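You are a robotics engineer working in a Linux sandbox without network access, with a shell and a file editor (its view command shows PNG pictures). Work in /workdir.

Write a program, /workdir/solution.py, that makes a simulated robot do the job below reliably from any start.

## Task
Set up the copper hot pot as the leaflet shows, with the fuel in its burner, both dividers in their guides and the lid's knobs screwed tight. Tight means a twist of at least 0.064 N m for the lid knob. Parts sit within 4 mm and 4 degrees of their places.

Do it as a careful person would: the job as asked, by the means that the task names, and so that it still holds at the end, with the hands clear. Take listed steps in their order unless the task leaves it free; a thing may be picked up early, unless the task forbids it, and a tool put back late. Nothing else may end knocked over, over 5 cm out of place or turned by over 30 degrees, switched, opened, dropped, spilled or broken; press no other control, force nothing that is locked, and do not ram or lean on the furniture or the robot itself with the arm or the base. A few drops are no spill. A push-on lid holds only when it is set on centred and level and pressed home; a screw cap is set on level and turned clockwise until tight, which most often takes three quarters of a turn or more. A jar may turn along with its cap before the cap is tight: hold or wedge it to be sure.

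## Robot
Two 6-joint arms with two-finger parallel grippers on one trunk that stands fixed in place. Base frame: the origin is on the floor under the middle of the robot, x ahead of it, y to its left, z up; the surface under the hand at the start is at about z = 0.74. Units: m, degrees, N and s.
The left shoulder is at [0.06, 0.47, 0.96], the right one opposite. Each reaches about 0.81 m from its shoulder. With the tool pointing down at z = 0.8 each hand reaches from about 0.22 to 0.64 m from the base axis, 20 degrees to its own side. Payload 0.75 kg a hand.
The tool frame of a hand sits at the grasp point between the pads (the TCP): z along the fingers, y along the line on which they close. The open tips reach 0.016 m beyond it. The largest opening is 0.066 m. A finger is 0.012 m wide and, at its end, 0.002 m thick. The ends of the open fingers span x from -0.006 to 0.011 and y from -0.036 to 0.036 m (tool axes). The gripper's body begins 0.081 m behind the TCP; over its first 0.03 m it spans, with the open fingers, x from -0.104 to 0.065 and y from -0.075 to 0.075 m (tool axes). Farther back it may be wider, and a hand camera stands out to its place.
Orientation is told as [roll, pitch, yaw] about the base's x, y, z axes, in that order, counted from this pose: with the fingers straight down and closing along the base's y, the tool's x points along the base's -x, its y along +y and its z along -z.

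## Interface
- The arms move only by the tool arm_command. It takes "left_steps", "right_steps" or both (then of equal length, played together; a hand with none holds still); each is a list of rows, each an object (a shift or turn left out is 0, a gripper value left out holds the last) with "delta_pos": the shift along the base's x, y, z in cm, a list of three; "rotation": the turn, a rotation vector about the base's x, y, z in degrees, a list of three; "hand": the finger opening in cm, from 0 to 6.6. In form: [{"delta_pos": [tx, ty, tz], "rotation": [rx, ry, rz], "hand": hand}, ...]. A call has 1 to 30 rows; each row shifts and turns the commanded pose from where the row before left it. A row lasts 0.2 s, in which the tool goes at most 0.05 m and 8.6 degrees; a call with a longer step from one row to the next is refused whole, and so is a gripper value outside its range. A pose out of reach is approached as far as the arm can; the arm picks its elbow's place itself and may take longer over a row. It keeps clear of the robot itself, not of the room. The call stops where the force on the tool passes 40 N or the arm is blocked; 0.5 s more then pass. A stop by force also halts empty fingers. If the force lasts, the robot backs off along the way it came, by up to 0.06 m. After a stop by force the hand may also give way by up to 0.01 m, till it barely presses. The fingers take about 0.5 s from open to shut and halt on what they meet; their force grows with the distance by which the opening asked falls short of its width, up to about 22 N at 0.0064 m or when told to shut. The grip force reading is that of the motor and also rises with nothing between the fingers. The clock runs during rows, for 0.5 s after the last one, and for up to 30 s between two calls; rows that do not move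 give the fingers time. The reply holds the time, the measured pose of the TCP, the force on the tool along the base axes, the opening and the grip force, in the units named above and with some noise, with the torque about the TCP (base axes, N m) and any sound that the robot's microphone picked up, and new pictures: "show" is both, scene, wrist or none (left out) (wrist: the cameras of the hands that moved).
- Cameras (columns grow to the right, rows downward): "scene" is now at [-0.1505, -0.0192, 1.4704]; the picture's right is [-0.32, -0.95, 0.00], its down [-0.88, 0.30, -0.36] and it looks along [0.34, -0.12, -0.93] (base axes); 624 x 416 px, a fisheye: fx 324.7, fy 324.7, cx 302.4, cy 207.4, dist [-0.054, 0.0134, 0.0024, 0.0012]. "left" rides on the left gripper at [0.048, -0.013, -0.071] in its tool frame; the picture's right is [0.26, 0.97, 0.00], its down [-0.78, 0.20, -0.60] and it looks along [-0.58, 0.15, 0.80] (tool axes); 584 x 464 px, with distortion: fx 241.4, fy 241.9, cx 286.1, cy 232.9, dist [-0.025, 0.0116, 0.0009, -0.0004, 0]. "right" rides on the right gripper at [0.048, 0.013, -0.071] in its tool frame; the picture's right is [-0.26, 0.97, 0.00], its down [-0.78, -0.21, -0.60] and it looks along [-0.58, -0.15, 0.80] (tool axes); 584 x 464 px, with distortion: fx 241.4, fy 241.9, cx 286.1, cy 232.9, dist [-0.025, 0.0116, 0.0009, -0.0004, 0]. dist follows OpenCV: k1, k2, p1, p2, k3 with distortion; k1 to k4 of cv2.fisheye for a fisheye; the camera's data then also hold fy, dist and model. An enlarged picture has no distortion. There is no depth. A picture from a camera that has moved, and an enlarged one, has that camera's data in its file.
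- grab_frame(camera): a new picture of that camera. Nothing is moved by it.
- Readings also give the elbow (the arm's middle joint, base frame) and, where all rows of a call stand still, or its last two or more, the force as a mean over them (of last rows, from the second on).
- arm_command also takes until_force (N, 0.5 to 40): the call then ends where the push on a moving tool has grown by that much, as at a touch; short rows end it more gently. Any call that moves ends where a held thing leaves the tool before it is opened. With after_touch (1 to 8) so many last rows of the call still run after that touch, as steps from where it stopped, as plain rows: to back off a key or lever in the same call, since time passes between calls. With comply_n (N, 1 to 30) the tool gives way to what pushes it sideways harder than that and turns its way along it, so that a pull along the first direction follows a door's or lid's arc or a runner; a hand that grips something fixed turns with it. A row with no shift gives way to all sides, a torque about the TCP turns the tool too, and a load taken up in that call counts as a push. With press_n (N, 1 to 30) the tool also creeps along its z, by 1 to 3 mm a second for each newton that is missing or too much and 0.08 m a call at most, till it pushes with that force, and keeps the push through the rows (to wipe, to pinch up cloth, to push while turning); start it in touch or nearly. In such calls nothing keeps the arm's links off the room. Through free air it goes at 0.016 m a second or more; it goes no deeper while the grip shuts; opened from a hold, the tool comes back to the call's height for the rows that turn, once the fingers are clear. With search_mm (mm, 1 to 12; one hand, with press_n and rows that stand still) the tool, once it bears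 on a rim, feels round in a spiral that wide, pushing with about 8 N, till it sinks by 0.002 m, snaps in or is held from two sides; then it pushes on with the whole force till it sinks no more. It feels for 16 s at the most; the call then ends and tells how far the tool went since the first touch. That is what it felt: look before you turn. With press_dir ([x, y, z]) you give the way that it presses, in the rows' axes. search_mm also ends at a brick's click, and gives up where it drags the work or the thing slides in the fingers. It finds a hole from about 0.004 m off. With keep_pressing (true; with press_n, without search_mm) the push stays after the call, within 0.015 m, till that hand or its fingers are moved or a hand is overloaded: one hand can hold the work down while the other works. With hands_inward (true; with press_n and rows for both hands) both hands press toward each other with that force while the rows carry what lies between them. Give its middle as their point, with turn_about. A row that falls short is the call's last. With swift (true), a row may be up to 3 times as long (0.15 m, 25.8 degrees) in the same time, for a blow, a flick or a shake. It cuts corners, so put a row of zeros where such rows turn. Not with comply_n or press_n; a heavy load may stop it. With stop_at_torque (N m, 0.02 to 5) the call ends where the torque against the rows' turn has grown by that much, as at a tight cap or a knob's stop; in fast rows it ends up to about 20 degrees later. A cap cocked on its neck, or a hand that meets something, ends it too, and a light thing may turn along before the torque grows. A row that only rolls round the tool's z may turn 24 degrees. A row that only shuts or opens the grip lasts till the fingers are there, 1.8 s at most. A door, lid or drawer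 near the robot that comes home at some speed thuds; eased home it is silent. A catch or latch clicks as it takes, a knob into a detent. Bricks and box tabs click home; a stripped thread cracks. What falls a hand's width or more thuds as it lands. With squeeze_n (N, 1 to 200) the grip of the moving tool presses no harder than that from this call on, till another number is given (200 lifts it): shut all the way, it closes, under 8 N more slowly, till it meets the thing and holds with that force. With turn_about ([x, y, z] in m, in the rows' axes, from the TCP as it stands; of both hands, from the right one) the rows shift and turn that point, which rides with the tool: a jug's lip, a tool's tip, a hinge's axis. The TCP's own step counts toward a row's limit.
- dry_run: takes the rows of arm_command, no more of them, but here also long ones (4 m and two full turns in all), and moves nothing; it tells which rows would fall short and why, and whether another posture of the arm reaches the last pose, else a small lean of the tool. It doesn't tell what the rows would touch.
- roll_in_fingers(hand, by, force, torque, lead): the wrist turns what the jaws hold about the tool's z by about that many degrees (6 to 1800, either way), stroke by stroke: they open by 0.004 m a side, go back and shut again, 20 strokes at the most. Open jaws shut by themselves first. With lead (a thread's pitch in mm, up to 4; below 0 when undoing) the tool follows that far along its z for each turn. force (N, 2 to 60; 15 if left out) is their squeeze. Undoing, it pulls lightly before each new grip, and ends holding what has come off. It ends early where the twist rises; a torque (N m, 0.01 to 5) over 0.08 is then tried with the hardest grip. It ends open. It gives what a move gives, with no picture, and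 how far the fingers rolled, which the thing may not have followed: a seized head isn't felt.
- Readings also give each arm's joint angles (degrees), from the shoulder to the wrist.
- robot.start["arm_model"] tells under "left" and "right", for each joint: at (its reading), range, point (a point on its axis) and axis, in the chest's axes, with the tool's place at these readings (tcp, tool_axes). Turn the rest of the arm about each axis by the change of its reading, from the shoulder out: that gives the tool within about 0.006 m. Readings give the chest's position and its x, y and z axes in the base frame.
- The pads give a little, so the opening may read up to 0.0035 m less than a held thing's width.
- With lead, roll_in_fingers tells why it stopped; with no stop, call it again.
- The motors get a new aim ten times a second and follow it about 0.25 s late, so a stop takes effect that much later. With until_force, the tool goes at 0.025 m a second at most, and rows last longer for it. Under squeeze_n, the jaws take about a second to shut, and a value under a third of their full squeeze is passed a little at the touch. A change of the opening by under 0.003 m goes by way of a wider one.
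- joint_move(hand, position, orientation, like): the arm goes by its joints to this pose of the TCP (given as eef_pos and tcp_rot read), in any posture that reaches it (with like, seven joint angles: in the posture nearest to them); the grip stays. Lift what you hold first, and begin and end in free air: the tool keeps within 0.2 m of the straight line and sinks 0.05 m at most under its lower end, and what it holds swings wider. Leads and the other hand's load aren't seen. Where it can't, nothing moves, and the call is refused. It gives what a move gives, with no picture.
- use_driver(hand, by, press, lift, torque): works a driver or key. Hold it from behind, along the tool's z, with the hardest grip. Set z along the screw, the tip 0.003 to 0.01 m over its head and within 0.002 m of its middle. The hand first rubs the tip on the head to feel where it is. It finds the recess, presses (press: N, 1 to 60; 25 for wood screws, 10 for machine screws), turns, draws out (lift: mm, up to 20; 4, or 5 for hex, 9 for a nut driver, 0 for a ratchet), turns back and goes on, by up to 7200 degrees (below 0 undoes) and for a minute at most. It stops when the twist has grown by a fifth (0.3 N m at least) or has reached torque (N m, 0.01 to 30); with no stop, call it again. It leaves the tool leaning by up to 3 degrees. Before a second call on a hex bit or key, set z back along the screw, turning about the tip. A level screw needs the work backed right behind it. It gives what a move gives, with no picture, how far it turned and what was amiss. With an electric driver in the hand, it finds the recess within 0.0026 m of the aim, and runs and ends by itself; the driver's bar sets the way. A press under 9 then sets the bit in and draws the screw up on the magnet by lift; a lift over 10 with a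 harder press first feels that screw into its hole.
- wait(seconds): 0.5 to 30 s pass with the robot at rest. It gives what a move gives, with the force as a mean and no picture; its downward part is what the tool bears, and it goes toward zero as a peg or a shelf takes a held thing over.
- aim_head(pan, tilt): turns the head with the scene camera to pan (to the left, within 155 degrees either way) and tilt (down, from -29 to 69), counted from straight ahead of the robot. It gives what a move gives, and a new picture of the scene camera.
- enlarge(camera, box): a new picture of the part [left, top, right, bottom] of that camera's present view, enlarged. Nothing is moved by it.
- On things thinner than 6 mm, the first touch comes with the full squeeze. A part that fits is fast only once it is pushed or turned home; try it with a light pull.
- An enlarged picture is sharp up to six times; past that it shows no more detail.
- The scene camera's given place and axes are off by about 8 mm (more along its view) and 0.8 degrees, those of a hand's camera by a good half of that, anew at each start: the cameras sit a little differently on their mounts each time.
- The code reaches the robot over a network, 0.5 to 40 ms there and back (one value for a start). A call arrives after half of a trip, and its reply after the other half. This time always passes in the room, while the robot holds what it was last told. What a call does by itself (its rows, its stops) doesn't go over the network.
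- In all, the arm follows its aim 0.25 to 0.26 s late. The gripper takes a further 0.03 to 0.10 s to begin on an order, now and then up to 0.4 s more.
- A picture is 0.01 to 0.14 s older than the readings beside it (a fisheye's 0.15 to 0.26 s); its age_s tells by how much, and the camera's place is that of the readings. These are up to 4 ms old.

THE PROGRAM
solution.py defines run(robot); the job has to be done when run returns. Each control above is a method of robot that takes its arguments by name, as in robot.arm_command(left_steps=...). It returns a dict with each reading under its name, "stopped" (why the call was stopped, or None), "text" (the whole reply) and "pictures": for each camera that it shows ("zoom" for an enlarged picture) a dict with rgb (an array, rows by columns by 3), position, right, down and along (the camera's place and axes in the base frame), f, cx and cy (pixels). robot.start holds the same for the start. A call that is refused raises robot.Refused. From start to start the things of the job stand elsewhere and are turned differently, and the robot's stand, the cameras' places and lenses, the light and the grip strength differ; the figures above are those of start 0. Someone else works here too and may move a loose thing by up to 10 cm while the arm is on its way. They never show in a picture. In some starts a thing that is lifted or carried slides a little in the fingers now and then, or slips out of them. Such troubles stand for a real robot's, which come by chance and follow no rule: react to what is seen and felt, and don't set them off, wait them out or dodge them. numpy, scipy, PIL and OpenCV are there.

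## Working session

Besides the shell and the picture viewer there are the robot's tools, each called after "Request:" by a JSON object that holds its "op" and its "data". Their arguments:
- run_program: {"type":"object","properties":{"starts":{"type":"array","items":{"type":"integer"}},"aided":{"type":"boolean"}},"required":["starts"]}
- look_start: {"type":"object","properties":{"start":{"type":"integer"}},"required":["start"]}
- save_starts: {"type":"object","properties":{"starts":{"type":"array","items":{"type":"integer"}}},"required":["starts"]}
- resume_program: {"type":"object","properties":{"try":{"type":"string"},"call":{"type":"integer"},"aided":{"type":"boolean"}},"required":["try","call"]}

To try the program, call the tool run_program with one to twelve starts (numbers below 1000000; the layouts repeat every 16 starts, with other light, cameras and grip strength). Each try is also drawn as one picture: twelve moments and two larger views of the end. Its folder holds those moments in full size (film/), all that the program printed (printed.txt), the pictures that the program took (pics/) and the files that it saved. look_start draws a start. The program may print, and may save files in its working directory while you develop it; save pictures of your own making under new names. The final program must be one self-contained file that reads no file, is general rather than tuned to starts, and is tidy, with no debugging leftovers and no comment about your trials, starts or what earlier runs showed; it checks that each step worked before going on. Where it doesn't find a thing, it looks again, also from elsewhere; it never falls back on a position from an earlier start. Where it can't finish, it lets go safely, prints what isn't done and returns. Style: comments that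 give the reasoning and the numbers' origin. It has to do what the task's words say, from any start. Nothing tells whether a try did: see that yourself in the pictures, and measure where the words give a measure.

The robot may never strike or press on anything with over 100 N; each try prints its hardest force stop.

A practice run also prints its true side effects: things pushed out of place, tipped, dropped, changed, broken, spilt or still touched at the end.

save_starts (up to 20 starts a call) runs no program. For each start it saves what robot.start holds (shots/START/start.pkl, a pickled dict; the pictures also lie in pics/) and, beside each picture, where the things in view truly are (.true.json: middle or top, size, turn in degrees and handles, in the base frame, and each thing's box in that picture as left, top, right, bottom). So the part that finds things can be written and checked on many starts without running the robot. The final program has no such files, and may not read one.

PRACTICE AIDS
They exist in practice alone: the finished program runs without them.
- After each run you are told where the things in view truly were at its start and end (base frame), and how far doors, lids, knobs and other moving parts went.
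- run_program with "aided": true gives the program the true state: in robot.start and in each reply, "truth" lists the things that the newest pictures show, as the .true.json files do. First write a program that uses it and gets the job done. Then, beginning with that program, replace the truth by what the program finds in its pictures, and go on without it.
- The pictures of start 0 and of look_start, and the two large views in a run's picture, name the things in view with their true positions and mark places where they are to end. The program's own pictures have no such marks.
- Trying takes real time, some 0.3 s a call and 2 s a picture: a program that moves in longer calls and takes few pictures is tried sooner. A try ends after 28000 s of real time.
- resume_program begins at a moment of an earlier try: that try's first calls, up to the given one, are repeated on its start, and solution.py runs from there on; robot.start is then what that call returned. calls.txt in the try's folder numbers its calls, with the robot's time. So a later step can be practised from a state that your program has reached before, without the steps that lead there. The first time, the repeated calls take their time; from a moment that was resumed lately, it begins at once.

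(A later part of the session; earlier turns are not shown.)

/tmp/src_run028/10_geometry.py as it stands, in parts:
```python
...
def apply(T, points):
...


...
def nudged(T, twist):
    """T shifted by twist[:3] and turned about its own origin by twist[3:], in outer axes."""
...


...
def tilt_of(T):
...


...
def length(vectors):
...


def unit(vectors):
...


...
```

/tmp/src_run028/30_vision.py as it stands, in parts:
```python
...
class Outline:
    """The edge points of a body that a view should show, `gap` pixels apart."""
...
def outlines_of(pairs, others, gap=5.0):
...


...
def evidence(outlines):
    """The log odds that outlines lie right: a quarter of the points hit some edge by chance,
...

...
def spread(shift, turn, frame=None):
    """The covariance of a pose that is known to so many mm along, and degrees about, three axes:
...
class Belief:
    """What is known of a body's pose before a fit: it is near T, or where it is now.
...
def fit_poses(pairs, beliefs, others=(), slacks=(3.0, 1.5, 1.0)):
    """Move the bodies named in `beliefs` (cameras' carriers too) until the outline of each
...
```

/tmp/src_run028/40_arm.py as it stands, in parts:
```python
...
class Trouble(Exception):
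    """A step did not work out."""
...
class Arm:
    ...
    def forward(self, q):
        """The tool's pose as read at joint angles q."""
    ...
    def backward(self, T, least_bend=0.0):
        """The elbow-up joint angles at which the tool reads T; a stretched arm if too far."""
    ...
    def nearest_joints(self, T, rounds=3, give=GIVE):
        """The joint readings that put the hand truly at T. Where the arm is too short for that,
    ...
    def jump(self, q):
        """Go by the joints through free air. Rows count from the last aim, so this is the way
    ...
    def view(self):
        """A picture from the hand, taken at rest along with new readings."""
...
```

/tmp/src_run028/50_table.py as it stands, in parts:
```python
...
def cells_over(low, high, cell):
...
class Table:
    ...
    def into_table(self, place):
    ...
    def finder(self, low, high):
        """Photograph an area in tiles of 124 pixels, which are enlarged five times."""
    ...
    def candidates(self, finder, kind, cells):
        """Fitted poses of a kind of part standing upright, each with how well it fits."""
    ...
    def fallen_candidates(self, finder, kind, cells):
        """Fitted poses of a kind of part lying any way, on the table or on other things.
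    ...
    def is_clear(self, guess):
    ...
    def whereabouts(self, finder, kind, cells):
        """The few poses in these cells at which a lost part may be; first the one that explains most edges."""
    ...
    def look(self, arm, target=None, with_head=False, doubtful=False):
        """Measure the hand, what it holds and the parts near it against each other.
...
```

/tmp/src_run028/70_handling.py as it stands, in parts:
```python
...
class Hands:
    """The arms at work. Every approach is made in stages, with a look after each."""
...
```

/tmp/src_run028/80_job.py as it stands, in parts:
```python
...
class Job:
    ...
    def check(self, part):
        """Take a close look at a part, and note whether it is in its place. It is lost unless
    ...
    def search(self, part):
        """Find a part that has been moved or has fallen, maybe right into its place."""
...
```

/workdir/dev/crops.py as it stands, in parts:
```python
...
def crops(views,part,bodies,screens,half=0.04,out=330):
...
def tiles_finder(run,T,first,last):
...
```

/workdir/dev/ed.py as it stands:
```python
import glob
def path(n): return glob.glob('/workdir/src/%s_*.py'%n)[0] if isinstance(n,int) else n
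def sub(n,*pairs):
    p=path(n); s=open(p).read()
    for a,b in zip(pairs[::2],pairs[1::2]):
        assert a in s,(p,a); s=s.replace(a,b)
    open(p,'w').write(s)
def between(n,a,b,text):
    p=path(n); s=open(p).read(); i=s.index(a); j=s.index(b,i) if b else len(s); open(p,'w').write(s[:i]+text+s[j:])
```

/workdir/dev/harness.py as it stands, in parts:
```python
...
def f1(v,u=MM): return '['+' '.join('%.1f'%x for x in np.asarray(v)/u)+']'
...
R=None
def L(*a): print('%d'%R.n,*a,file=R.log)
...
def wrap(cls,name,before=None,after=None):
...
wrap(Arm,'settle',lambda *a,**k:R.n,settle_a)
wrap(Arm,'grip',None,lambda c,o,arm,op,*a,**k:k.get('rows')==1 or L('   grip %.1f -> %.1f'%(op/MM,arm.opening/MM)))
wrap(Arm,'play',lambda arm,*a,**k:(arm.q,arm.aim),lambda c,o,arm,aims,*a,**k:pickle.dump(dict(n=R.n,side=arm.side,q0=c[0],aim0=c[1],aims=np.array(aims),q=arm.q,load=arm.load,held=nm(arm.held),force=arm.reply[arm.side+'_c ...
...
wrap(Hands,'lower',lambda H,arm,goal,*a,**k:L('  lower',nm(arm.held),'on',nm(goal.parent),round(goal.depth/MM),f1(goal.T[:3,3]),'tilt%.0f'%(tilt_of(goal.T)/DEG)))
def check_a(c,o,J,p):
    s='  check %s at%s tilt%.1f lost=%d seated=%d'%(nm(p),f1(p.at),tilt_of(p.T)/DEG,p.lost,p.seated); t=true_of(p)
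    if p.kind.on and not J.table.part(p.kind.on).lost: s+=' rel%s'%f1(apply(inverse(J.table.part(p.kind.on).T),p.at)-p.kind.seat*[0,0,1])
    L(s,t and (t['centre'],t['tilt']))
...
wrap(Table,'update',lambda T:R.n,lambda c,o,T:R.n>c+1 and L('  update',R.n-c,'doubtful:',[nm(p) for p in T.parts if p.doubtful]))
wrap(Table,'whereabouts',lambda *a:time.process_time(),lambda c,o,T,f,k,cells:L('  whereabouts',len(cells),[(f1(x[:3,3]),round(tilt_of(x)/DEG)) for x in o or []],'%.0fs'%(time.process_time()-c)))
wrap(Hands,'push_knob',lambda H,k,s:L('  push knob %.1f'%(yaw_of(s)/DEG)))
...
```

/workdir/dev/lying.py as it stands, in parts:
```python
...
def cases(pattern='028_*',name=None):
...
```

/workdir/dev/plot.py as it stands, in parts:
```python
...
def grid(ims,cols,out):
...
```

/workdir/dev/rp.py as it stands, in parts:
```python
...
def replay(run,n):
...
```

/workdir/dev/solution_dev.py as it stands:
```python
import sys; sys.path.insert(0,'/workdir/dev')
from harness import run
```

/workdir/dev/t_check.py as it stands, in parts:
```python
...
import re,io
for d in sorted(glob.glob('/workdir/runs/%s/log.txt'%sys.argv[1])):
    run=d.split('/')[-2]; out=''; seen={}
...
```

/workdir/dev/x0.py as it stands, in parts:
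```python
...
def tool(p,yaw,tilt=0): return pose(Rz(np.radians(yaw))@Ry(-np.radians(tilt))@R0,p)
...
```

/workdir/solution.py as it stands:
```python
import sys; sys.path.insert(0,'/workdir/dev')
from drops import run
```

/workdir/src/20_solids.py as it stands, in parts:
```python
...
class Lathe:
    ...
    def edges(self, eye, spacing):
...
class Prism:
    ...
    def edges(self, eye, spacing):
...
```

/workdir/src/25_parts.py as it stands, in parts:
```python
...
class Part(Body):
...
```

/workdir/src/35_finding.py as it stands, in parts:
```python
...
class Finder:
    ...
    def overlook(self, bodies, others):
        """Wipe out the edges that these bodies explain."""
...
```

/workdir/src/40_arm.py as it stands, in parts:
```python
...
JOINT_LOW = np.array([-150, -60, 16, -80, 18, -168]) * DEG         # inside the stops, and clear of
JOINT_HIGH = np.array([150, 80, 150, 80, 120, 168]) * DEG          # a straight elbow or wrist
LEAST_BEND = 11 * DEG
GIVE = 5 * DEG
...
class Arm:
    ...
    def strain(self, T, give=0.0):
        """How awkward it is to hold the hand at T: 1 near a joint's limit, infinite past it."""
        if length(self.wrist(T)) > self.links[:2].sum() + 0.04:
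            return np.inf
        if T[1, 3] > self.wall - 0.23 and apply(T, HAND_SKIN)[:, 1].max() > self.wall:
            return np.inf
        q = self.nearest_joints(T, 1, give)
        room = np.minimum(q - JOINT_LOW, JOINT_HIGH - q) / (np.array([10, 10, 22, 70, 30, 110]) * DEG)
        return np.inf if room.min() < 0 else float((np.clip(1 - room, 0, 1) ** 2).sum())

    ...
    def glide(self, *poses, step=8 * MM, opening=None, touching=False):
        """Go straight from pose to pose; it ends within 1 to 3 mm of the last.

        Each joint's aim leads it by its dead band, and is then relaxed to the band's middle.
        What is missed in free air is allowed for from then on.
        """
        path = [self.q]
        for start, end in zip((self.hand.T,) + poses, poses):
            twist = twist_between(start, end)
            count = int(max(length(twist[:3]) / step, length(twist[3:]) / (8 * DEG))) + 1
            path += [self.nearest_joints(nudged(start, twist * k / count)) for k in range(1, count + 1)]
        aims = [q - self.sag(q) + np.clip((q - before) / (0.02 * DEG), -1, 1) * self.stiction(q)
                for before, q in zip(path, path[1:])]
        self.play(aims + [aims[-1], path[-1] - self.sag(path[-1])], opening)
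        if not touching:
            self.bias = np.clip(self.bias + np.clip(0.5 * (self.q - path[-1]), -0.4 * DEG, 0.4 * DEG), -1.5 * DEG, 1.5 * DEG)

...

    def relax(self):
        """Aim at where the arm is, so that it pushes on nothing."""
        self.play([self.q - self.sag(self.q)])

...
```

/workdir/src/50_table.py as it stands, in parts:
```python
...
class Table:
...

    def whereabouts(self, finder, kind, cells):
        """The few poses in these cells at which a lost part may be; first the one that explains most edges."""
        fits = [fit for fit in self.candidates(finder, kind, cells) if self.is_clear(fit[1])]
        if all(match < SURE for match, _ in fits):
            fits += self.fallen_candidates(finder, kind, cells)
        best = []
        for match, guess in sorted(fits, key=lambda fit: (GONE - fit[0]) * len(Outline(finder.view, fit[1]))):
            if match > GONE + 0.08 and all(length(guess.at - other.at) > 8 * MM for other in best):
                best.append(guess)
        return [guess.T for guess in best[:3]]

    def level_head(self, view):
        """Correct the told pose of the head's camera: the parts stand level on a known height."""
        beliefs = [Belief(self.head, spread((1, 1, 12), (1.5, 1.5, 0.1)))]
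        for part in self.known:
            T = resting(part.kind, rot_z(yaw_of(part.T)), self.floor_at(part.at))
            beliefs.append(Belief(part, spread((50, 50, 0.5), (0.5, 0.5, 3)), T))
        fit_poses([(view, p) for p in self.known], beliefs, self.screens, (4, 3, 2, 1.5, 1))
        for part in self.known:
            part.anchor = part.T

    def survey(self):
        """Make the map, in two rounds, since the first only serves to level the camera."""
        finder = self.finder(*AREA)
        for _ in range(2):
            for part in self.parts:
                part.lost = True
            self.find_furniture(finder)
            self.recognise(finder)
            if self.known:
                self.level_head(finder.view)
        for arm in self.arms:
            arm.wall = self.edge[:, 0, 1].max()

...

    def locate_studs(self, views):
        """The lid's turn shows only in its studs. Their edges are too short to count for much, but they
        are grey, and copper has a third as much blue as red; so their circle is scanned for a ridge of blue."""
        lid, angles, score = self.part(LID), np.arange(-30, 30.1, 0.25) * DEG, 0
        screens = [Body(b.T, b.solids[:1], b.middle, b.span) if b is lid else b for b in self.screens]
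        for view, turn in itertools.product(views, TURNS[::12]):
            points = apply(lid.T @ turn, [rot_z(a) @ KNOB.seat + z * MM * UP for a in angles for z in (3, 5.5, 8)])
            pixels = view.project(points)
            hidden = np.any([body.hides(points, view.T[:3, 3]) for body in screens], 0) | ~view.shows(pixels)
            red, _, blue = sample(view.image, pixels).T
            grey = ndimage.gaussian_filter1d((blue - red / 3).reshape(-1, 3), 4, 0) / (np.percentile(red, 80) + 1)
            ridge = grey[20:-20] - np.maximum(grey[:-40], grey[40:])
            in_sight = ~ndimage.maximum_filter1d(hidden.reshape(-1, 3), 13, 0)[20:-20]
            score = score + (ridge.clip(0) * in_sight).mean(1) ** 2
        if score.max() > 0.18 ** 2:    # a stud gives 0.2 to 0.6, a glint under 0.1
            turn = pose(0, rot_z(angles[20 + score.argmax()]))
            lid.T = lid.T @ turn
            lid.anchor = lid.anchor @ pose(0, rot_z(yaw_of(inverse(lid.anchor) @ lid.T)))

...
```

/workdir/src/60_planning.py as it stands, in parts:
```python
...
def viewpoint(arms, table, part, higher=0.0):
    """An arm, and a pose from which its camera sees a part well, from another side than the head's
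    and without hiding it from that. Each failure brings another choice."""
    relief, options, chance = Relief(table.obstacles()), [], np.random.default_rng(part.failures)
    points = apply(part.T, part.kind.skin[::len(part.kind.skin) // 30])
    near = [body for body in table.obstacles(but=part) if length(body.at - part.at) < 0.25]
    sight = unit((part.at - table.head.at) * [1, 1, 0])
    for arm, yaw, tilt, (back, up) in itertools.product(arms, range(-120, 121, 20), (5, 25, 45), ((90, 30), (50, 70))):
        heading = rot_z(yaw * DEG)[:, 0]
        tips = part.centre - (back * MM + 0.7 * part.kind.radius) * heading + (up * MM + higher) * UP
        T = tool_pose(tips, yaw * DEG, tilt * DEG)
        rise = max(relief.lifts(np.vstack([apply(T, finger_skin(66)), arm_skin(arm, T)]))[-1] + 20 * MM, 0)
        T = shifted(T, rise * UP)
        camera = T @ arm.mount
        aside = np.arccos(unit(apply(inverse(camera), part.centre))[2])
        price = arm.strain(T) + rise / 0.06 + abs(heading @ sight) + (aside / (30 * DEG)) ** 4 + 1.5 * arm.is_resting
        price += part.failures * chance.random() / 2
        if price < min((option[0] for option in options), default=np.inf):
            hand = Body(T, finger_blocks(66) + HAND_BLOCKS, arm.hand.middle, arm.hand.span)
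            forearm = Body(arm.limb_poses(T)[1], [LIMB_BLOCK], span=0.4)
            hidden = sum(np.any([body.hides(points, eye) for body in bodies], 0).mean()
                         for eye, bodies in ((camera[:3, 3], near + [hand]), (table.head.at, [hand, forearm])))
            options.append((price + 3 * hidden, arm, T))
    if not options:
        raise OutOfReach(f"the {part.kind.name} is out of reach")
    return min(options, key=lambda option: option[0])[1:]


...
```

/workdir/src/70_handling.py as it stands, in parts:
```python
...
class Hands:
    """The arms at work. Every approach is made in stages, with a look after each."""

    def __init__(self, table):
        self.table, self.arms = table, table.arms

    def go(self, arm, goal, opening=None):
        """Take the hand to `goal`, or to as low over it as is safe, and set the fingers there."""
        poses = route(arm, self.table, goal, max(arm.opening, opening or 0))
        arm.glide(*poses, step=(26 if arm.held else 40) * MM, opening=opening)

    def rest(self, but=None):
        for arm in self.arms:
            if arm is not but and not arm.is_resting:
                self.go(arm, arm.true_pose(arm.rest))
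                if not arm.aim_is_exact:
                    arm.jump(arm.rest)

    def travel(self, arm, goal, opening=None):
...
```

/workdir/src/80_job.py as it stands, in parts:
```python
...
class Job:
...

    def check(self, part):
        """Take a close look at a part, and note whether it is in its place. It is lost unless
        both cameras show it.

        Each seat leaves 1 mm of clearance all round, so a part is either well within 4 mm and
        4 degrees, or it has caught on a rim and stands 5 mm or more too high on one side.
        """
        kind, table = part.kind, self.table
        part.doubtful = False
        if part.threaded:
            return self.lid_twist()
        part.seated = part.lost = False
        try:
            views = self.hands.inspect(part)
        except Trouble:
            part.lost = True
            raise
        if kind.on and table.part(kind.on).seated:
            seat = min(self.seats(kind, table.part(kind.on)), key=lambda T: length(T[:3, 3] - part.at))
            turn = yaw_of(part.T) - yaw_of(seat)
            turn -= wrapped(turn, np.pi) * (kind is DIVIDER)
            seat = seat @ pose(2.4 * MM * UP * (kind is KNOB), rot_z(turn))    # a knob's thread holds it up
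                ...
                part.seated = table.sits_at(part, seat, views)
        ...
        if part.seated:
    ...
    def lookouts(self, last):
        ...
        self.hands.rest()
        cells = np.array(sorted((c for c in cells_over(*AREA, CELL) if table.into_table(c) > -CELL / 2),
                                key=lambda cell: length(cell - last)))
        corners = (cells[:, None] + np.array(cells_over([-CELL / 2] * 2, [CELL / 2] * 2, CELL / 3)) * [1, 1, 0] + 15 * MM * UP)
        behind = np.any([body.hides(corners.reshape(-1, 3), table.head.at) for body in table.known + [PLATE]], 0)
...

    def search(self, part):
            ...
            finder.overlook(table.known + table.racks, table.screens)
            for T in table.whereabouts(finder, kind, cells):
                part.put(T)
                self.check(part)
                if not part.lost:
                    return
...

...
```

View /tmp/a.png

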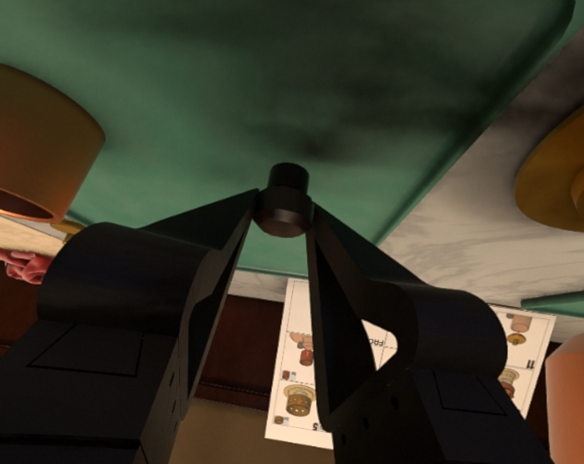

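```bash
cd /workdir/dev && python - <<'EOF'
from ed import *
sub(40,'''JOINT_HIGH = np.array([150, 80, 150, 80, 120, 168]) * DEG ''','''JOINT_HIGH = np.array([150, 80, 142, 80, 120, 168]) * DEG ''',
'LEAST_BEND = 11 * DEG','LEAST_BEND = 15 * DEG',
'''        if T[1, 3] > self.wall - 0.23 and apply(T, HAND_SKIN)[:, 1].max() > self.wall:
            return np.inf
        q = self.nearest_joints(T, 1, give)
''','''        if T[1, 3] > self.wall - 0.23 and max(apply(T, HAND_SKIN)[:, 1].max(), T[1, 3] + 0.04) > self.wall:
            return np.inf
        q = self.nearest_joints(T, 1, give)
        if self.shoulder[1] + self.links[0] * np.sin(q[0]) * np.sin(q[1]) + 0.09 > self.wall:    # the elbow's back
            return np.inf
''',
'''            path += [self.nearest_joints(nudged(start, twist * k / count)) for k in range(1, count + 1)]
''','''            for k in range(1, count + 1):
                q = self.nearest_joints(nudged(start, twist * k / count))
                rows = int(8 * abs(1 / q[2] - 1 / max(path[-1][2], LEAST_BEND))) + 1
                path += list(np.linspace(path[-1], q, rows + 1)[1:])
''',
'''        What is missed in free air is allowed for from then on.
''','''        What is missed in free air is allowed for from then on. The straighter the elbow, the slower
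        it goes, since its friction then reads as a large force on the tool.
''',
'''    def relax(self):''','''    def confirm_aim(self):
        """The robot drops its aim at a stop, and silently where rows fall short. Then, in free air,
        a joint move to where the arm already is sets a known one."""
        miss = length((self.forward(self.aim + self.sag(self.q)) - self.forward(self.q))[:3, 3])
        if miss > 9 * MM or not self.aim_is_exact:
            self.bias = np.zeros(6)
            self.jump(self.q - self.sag(self.q))
        if miss > 35 * MM:
            raise Trouble(f"the {self.side} arm does not get where it is sent")

    def relax(self):''')
sub(50,'''            arm.wall = self.edge[:, 0, 1].max()''','''            arm.wall = self.edge[:, 0, 1].max() - 10 * MM''')
sub(70,'''opening=opening)

    def rest''','''opening=opening)
        arm.confirm_aim()

    def rest''','''                if not arm.aim_is_exact:
                    arm.jump(arm.rest)
''','')
sub(60,'''        if price < min((option[0] for option in options), default=np.inf):''','''        at_ease = 32 * DEG < arm.backward(T)[2] < 125 * DEG    # neither stretched nor folded up
        if at_ease and price < min((option[0] for option in options), default=np.inf):''')
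between(50,'    def whereabouts(','    def level_head','''    def whereabouts(self, finder, kind, cells):
        """The few places in these cells where a lost part may be, each with the poses that it may
        have there; first those that explain most edges."""
        fits = [fit for fit in self.candidates(finder, kind, cells) if self.is_clear(fit[1])]
        if kind.girth or all(match < SURE for match, _ in fits):
            fits += self.fallen_candidates(finder, kind, cells)
        places = []
        for match, guess in sorted(fits, key=lambda fit: (GONE - fit[0]) * len(Outline(finder.view, fit[1]))):
            if match > GONE + 0.08 and self.into_table(guess.centre) > -15 * MM:
                ray = unit(guess.centre - finder.view.T[:3, 3])
                place = next((p for p in places if length(np.cross(p[0].centre - guess.centre, ray)) < kind.span), None)
                if place:
                    place.append(guess)
                else:
                    places.append([guess])
        return [[guess.T for guess in place] for place in places[:3]]

''')
sub(50,'''    def locate_studs(''','''    def choose_pose(self, part, rivals, views):
        """One picture may fit several poses of a part; two tell which is right."""
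        pairs = [(view, part) for view in views]
        fits = [(evidence(outlines_of(pairs, self.screens)) + 1, part.T)]
        for part.T in rivals:
            fit_poses(pairs, [Belief(part, spread(6, 6))], self.screens, (9, 6, 4, 2.5, 1.5, 1))
            fits.append((evidence(outlines_of(pairs, self.screens)), part.T))
        part.T = max(fits, key=lambda fit: fit[0])[1]

    def locate_studs(''')
sub(80,'''    def check(self, part):
        """Take a close look at a part, and note whether it is in its place. It is lost unless
        both cameras show it.
''','''    def check(self, part, rivals=()):
        """Take a close look at a part, and note whether it is in its place. It is lost unless
        both cameras show it near its pose on the map, or near one of the `rivals`.
''','''            part.lost = True
            raise
''','''            part.lost = True
            raise
        table.choose_pose(part, rivals, views)
''','''            for T in table.whereabouts(finder, kind, cells):
                part.put(T)
                self.check(part)
''','''            for first, *rivals in table.whereabouts(finder, kind, cells):
                part.put(first)
                with contextlib.suppress(OutOfReach):
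                    self.check(part, rivals)
''','''        cells = np.array(sorted((c for c in cells_over(*AREA, CELL) if table.into_table(c) > -CELL / 2),
                                key=lambda cell: length(cell - last)))
''','''        cells = np.array([cell for cell in sorted(cells_over(*AREA, CELL), key=lambda cell: length(cell - last))
                          if table.into_table(cell) > -CELL / 2
                          and any(length(cell - arm.shoulder) < arm.links.sum() for arm in self.arms)])
''')
sub('/workdir/dev/harness.py','def check_a(c,o,J,p):','def check_a(c,o,J,p,*_):',"[(f1(x[:3,3]),round(tilt_of(x)/DEG)) for x in o or []]","[(f1(x[0][:3,3]),round(tilt_of(x[0])/DEG),len(x)) for x in o or []]",
"wrap(Arm,'grip'","wrap(Arm,'jump',lambda a,q:(a.aim+a.sag(a.q)-a.q,a.q),lambda c,o,a,q:R.n>2 and L('   jump: lag',f1(c[0],DEG),'moved',f1(a.q-c[1],DEG),a.aim_is_exact))\nwrap(Arm,'grip'")
EOF
cat > x_a.py <<'EOF'
"""redo the search's first check offline with the recorded two views"""
from lying import *
import io
ims=[]
for run,n,last,job,part,c,tilt in cases(name=sys.argv[1]):
    H.R.log=io.StringIO(); T=job.table; f=tiles_finder(run,T,n+1,last); f.overlook(T.known+T.racks,T.screens); K=part.kind
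    cells=np.array(sorted(cells_over(*AREA,CELL),key=lambda x:length(x-part.at)))[:16]
    ws=T.whereabouts(f,K,cells); s='%s tilt %d %s'%(run,tilt,[(round(length(Part(K,w[0]).centre-c)/MM),round(tilt_of(w[0])/DEG),len(w)) for w in ws])
    ms=[int(l.split()[0]) for l in open(f'/workdir/runs/{run}/log.txt') if ' check ' in l and int(l.split()[0])>n]
    m=next((m for m in ms[:4] if length(get(run,m)[2][1].centre-c)<.04),None)
    if m and ws:
        T,arm,a,k=get(run,m); p=a[1]; p.span,p.middle=K.span,K.middle; w=min(ws,key=lambda w:length(w[0][:3,3]-c)); p.put(w[0]); J=Job.__new__(Job); J.table,J.arms,J.hands=T,T.arms,Hands(T); ev=[]
        J.hands.inspect=lambda *_:(ev.append(T.look(*a,**k)),ev[0])[1]
        J.check(p,w[1:]); s+=' -> lost %d tilt %.0f z %.1f %s'%(p.lost,tilt_of(p.T)/DEG,(p.centre-c)[2]/MM,['%.2f'%Outline(v,p,T.screens).match() for v in ev[0]]); ims+=crops(ev[0],p,[p],T.screens,.035,250)
    print(s)
grid(ims,6,'/tmp/a.png')
EOF
python x_a.py knob
```

```text
028_start0 tilt 73 [(9, 54, 10)]
028_start1 tilt 90 [(5, 89, 12)] -> lost 0 tilt 91 z 0.3 ['0.66', '0.71']
028_start10 tilt 76 [(7, 91, 15)] -> lost 0 tilt 77 z 0.4 ['0.70', '0.65']
028_start12 tilt 76 [(15, 41, 13), (101, 36, 2)]
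028_start14 tilt 90 [(21, 93, 12)] -> lost 0 tilt 92 z -0.4 ['0.74', '0.71']
028_start2 tilt 73 [(6, 75, 13)] -> lost 0 tilt 74 z -0.4 ['0.62', '0.70']
028_start4 tilt 90 [(8, 93, 18)] -> lost 0 tilt 93 z 0.1 ['0.57', '0.74']
028_start7 tilt 73 [(14, 75, 14)] -> lost 0 tilt 74 z -0.1 ['0.78', '0.76']
028_start8 tilt 90 [(4, 93, 15)] -> lost 0 tilt 92 z -0.2 ['0.64', '0.66']
028_start9 tilt 90 [(13, 90, 12)] -> lost 0 tilt 90 z 0.6 ['0.66', '0.71']
```

View /tmp/a.png

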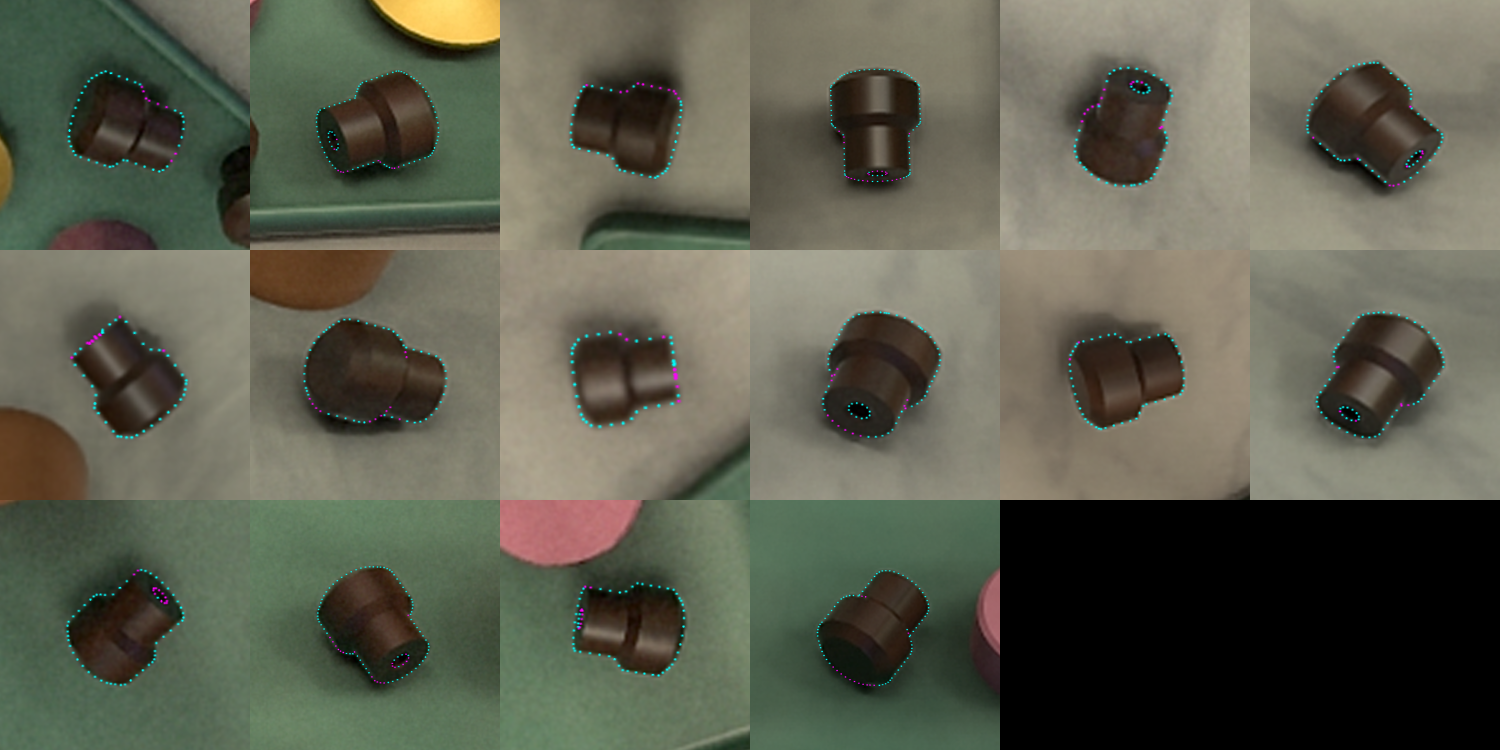

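```bash
cd /workdir/dev; cat > t_knob.py <<'EOF'
"""replay the knob looks of runs: old log against new code"""
from rp import *
import re,io
S={}
for d in sorted(glob.glob('/workdir/runs/%s/log.txt'%sys.argv[1])):
    run=d.split('/')[-2]; k=0
    for l in open(d):
        if ' look ' in l and 'knob' in l and k<40:
            k+=1; H.R.log=io.StringIO(); H.R.replay=0; n=int(l.split()[0]); replay(run,n); new=H.R.log.getvalue()
            key='over lid' if 'err' in l else 'held' if 'dh' in l else 'check' if 'tilt' in l else 'approach'
            def P(x):
                m=[float(v) for v in re.search(r'knob m([\d./]+)',x)[1].split('/')]; e=re.search(r'(?:err|dh)\[([^\]]*)\](?!.*err)',x) or re.search(r' d\[([^\]]*)\]',x); e=np.array(e[1].split(),float)
                t=re.search(r'tilt([\d.]+)',x); return [m[0],m[-1],length(e[:2]),e[2],float(t[1]) if t else 0]
            S.setdefault(key,[]).append(P(l)+P(new))
            if P(new)[0]<.36 or P(new)[2]>max(2.2,P(l)[2]+.5): print(run[9:],n,key,np.round(P(l),2),np.round(P(new),2))
np.set_printoptions(suppress=True,linewidth=200)
for k,v in S.items(): print(k,len(v)); print(np.percentile(v,[5,50,95],axis=0).round(2))
EOF
(python t_knob.py '026_start4*' > /tmp/o1.txt 2>&1 &  python t_knob.py '026_start5*' > /tmp/o2.txt 2>&1; wait); cat /tmp/o1.txt /tmp/o2.txt
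```

```text
approach 83
[[ 0.49  0.49  0.   -0.1   0.    0.54  0.54  0.   -0.19  0.  ]
 [ 0.63  0.63  0.2   0.    0.    0.71  0.71  0.14  0.    0.  ]
 [ 0.76  0.76  0.49  0.1   0.    0.85  0.85  0.45  0.1   0.  ]]
held 20
[[ 0.5   0.5   0.1  -1.    0.1   0.58  0.58  0.1  -1.01  0.1 ]
 [ 0.57  0.57  0.42 -0.05  0.4   0.65  0.65  0.39 -0.1   0.45]
 [ 0.67  0.67  1.06  0.51  1.01  0.71  0.71  1.06  0.5   1.21]]
over lid 77
[[ 0.38  0.    0.31 -1.6   0.1   0.42  0.    0.28 -1.76  0.18]
 [ 0.46  0.52  0.85 -0.5   0.4   0.54  0.55  0.86 -0.5   0.5 ]
 [ 0.57  0.68  2.04  0.3   0.94  0.64  0.74  2.14  0.3   1.22]]
check 20
[[ 0.55  0.65  0.3  -0.42  0.1   0.61  0.64  0.22 -0.42  0.2 ]
 [ 0.68  0.72  0.64  1.2   0.2   0.72  0.76  0.62  1.15  0.3 ]
 [ 0.78  0.77  1.72  3.14  0.4   0.85  0.8   1.72  3.04  0.5 ]]
approach 115
[[ 0.52  0.52  0.   -0.2   0.    0.56  0.56  0.   -0.2   0.  ]
 [ 0.65  0.65  0.14  0.    0.    0.71  0.71  0.2   0.    0.  ]
 [ 0.78  0.78  0.48  0.1   0.    0.86  0.86  0.52  0.1   0.  ]]
held 34
[[ 0.47  0.47  0.1  -0.84  0.1   0.51  0.51  0.1  -0.64  0.26]
 [ 0.56  0.56  0.34 -0.1   0.5   0.63  0.63  0.36  0.    0.6 ]
 [ 0.63  0.63  1.1   0.6   1.03  0.72  0.72  1.23  1.03  1.97]]
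check 26
[[ 0.59  0.62  0.14 -0.2   0.1   0.63  0.62  0.11 -0.2   0.12]
 [ 0.68  0.7   0.45  0.45  0.3   0.74  0.74  0.43  0.45  0.3 ]
 [ 0.78  0.75  1.31  3.    0.6   0.85  0.79  1.29  3.    0.6 ]]
over lid 105
[[ 0.39  0.    0.2  -1.56  0.1   0.48  0.    0.15 -1.3   0.2 ]
 [ 0.49  0.48  0.7  -0.3   0.4   0.56  0.54  0.67 -0.3   0.6 ]
 [ 0.6   0.79  1.43  0.3   4.6   0.66  0.78  1.21  0.2   4.76]]
```

```bash
cd /workdir/dev && (timeout 500 python t_flow.py 0 2 2>&1 | tail -4 | cut -c1-300); cp solution_dev.py ../solution.py
```

```text
0 [] 414 l:base (l -80/5 69) r:cup (r 100/5 70) r:tablet (r 100/5 70) r:ring (r 100/5 70) l:stand (l -80/5 69) l:pot (l -80/25 69) l:divider (l -60/5 70) l:divider (l 0/5 70) r:lid (r 100/25 70) r:knob (r 100/5 69) l:knob (l -80/25 30) l:knob (l -80/25 70) r:knob (r 100/5 69) l:knob (l -80/5 69) l:k
1 [] 435 l:cup (l -60/5 70) l:base (l -80/5 69) l:base (l -80/5 69) l:cup (l -80/5 70) r:tablet (r 100/5 70) r:ring (r 100/5 70) l:stand (l -80/5 69) l:pot (l -80/25 69) l:divider (l -60/5 70) l:divider (l -60/5 64) r:lid (r 100/5 30) r:knob (r 100/5 69) l:knob (l -80/5 69) l:knob (l -80/25 70) r:kn
```

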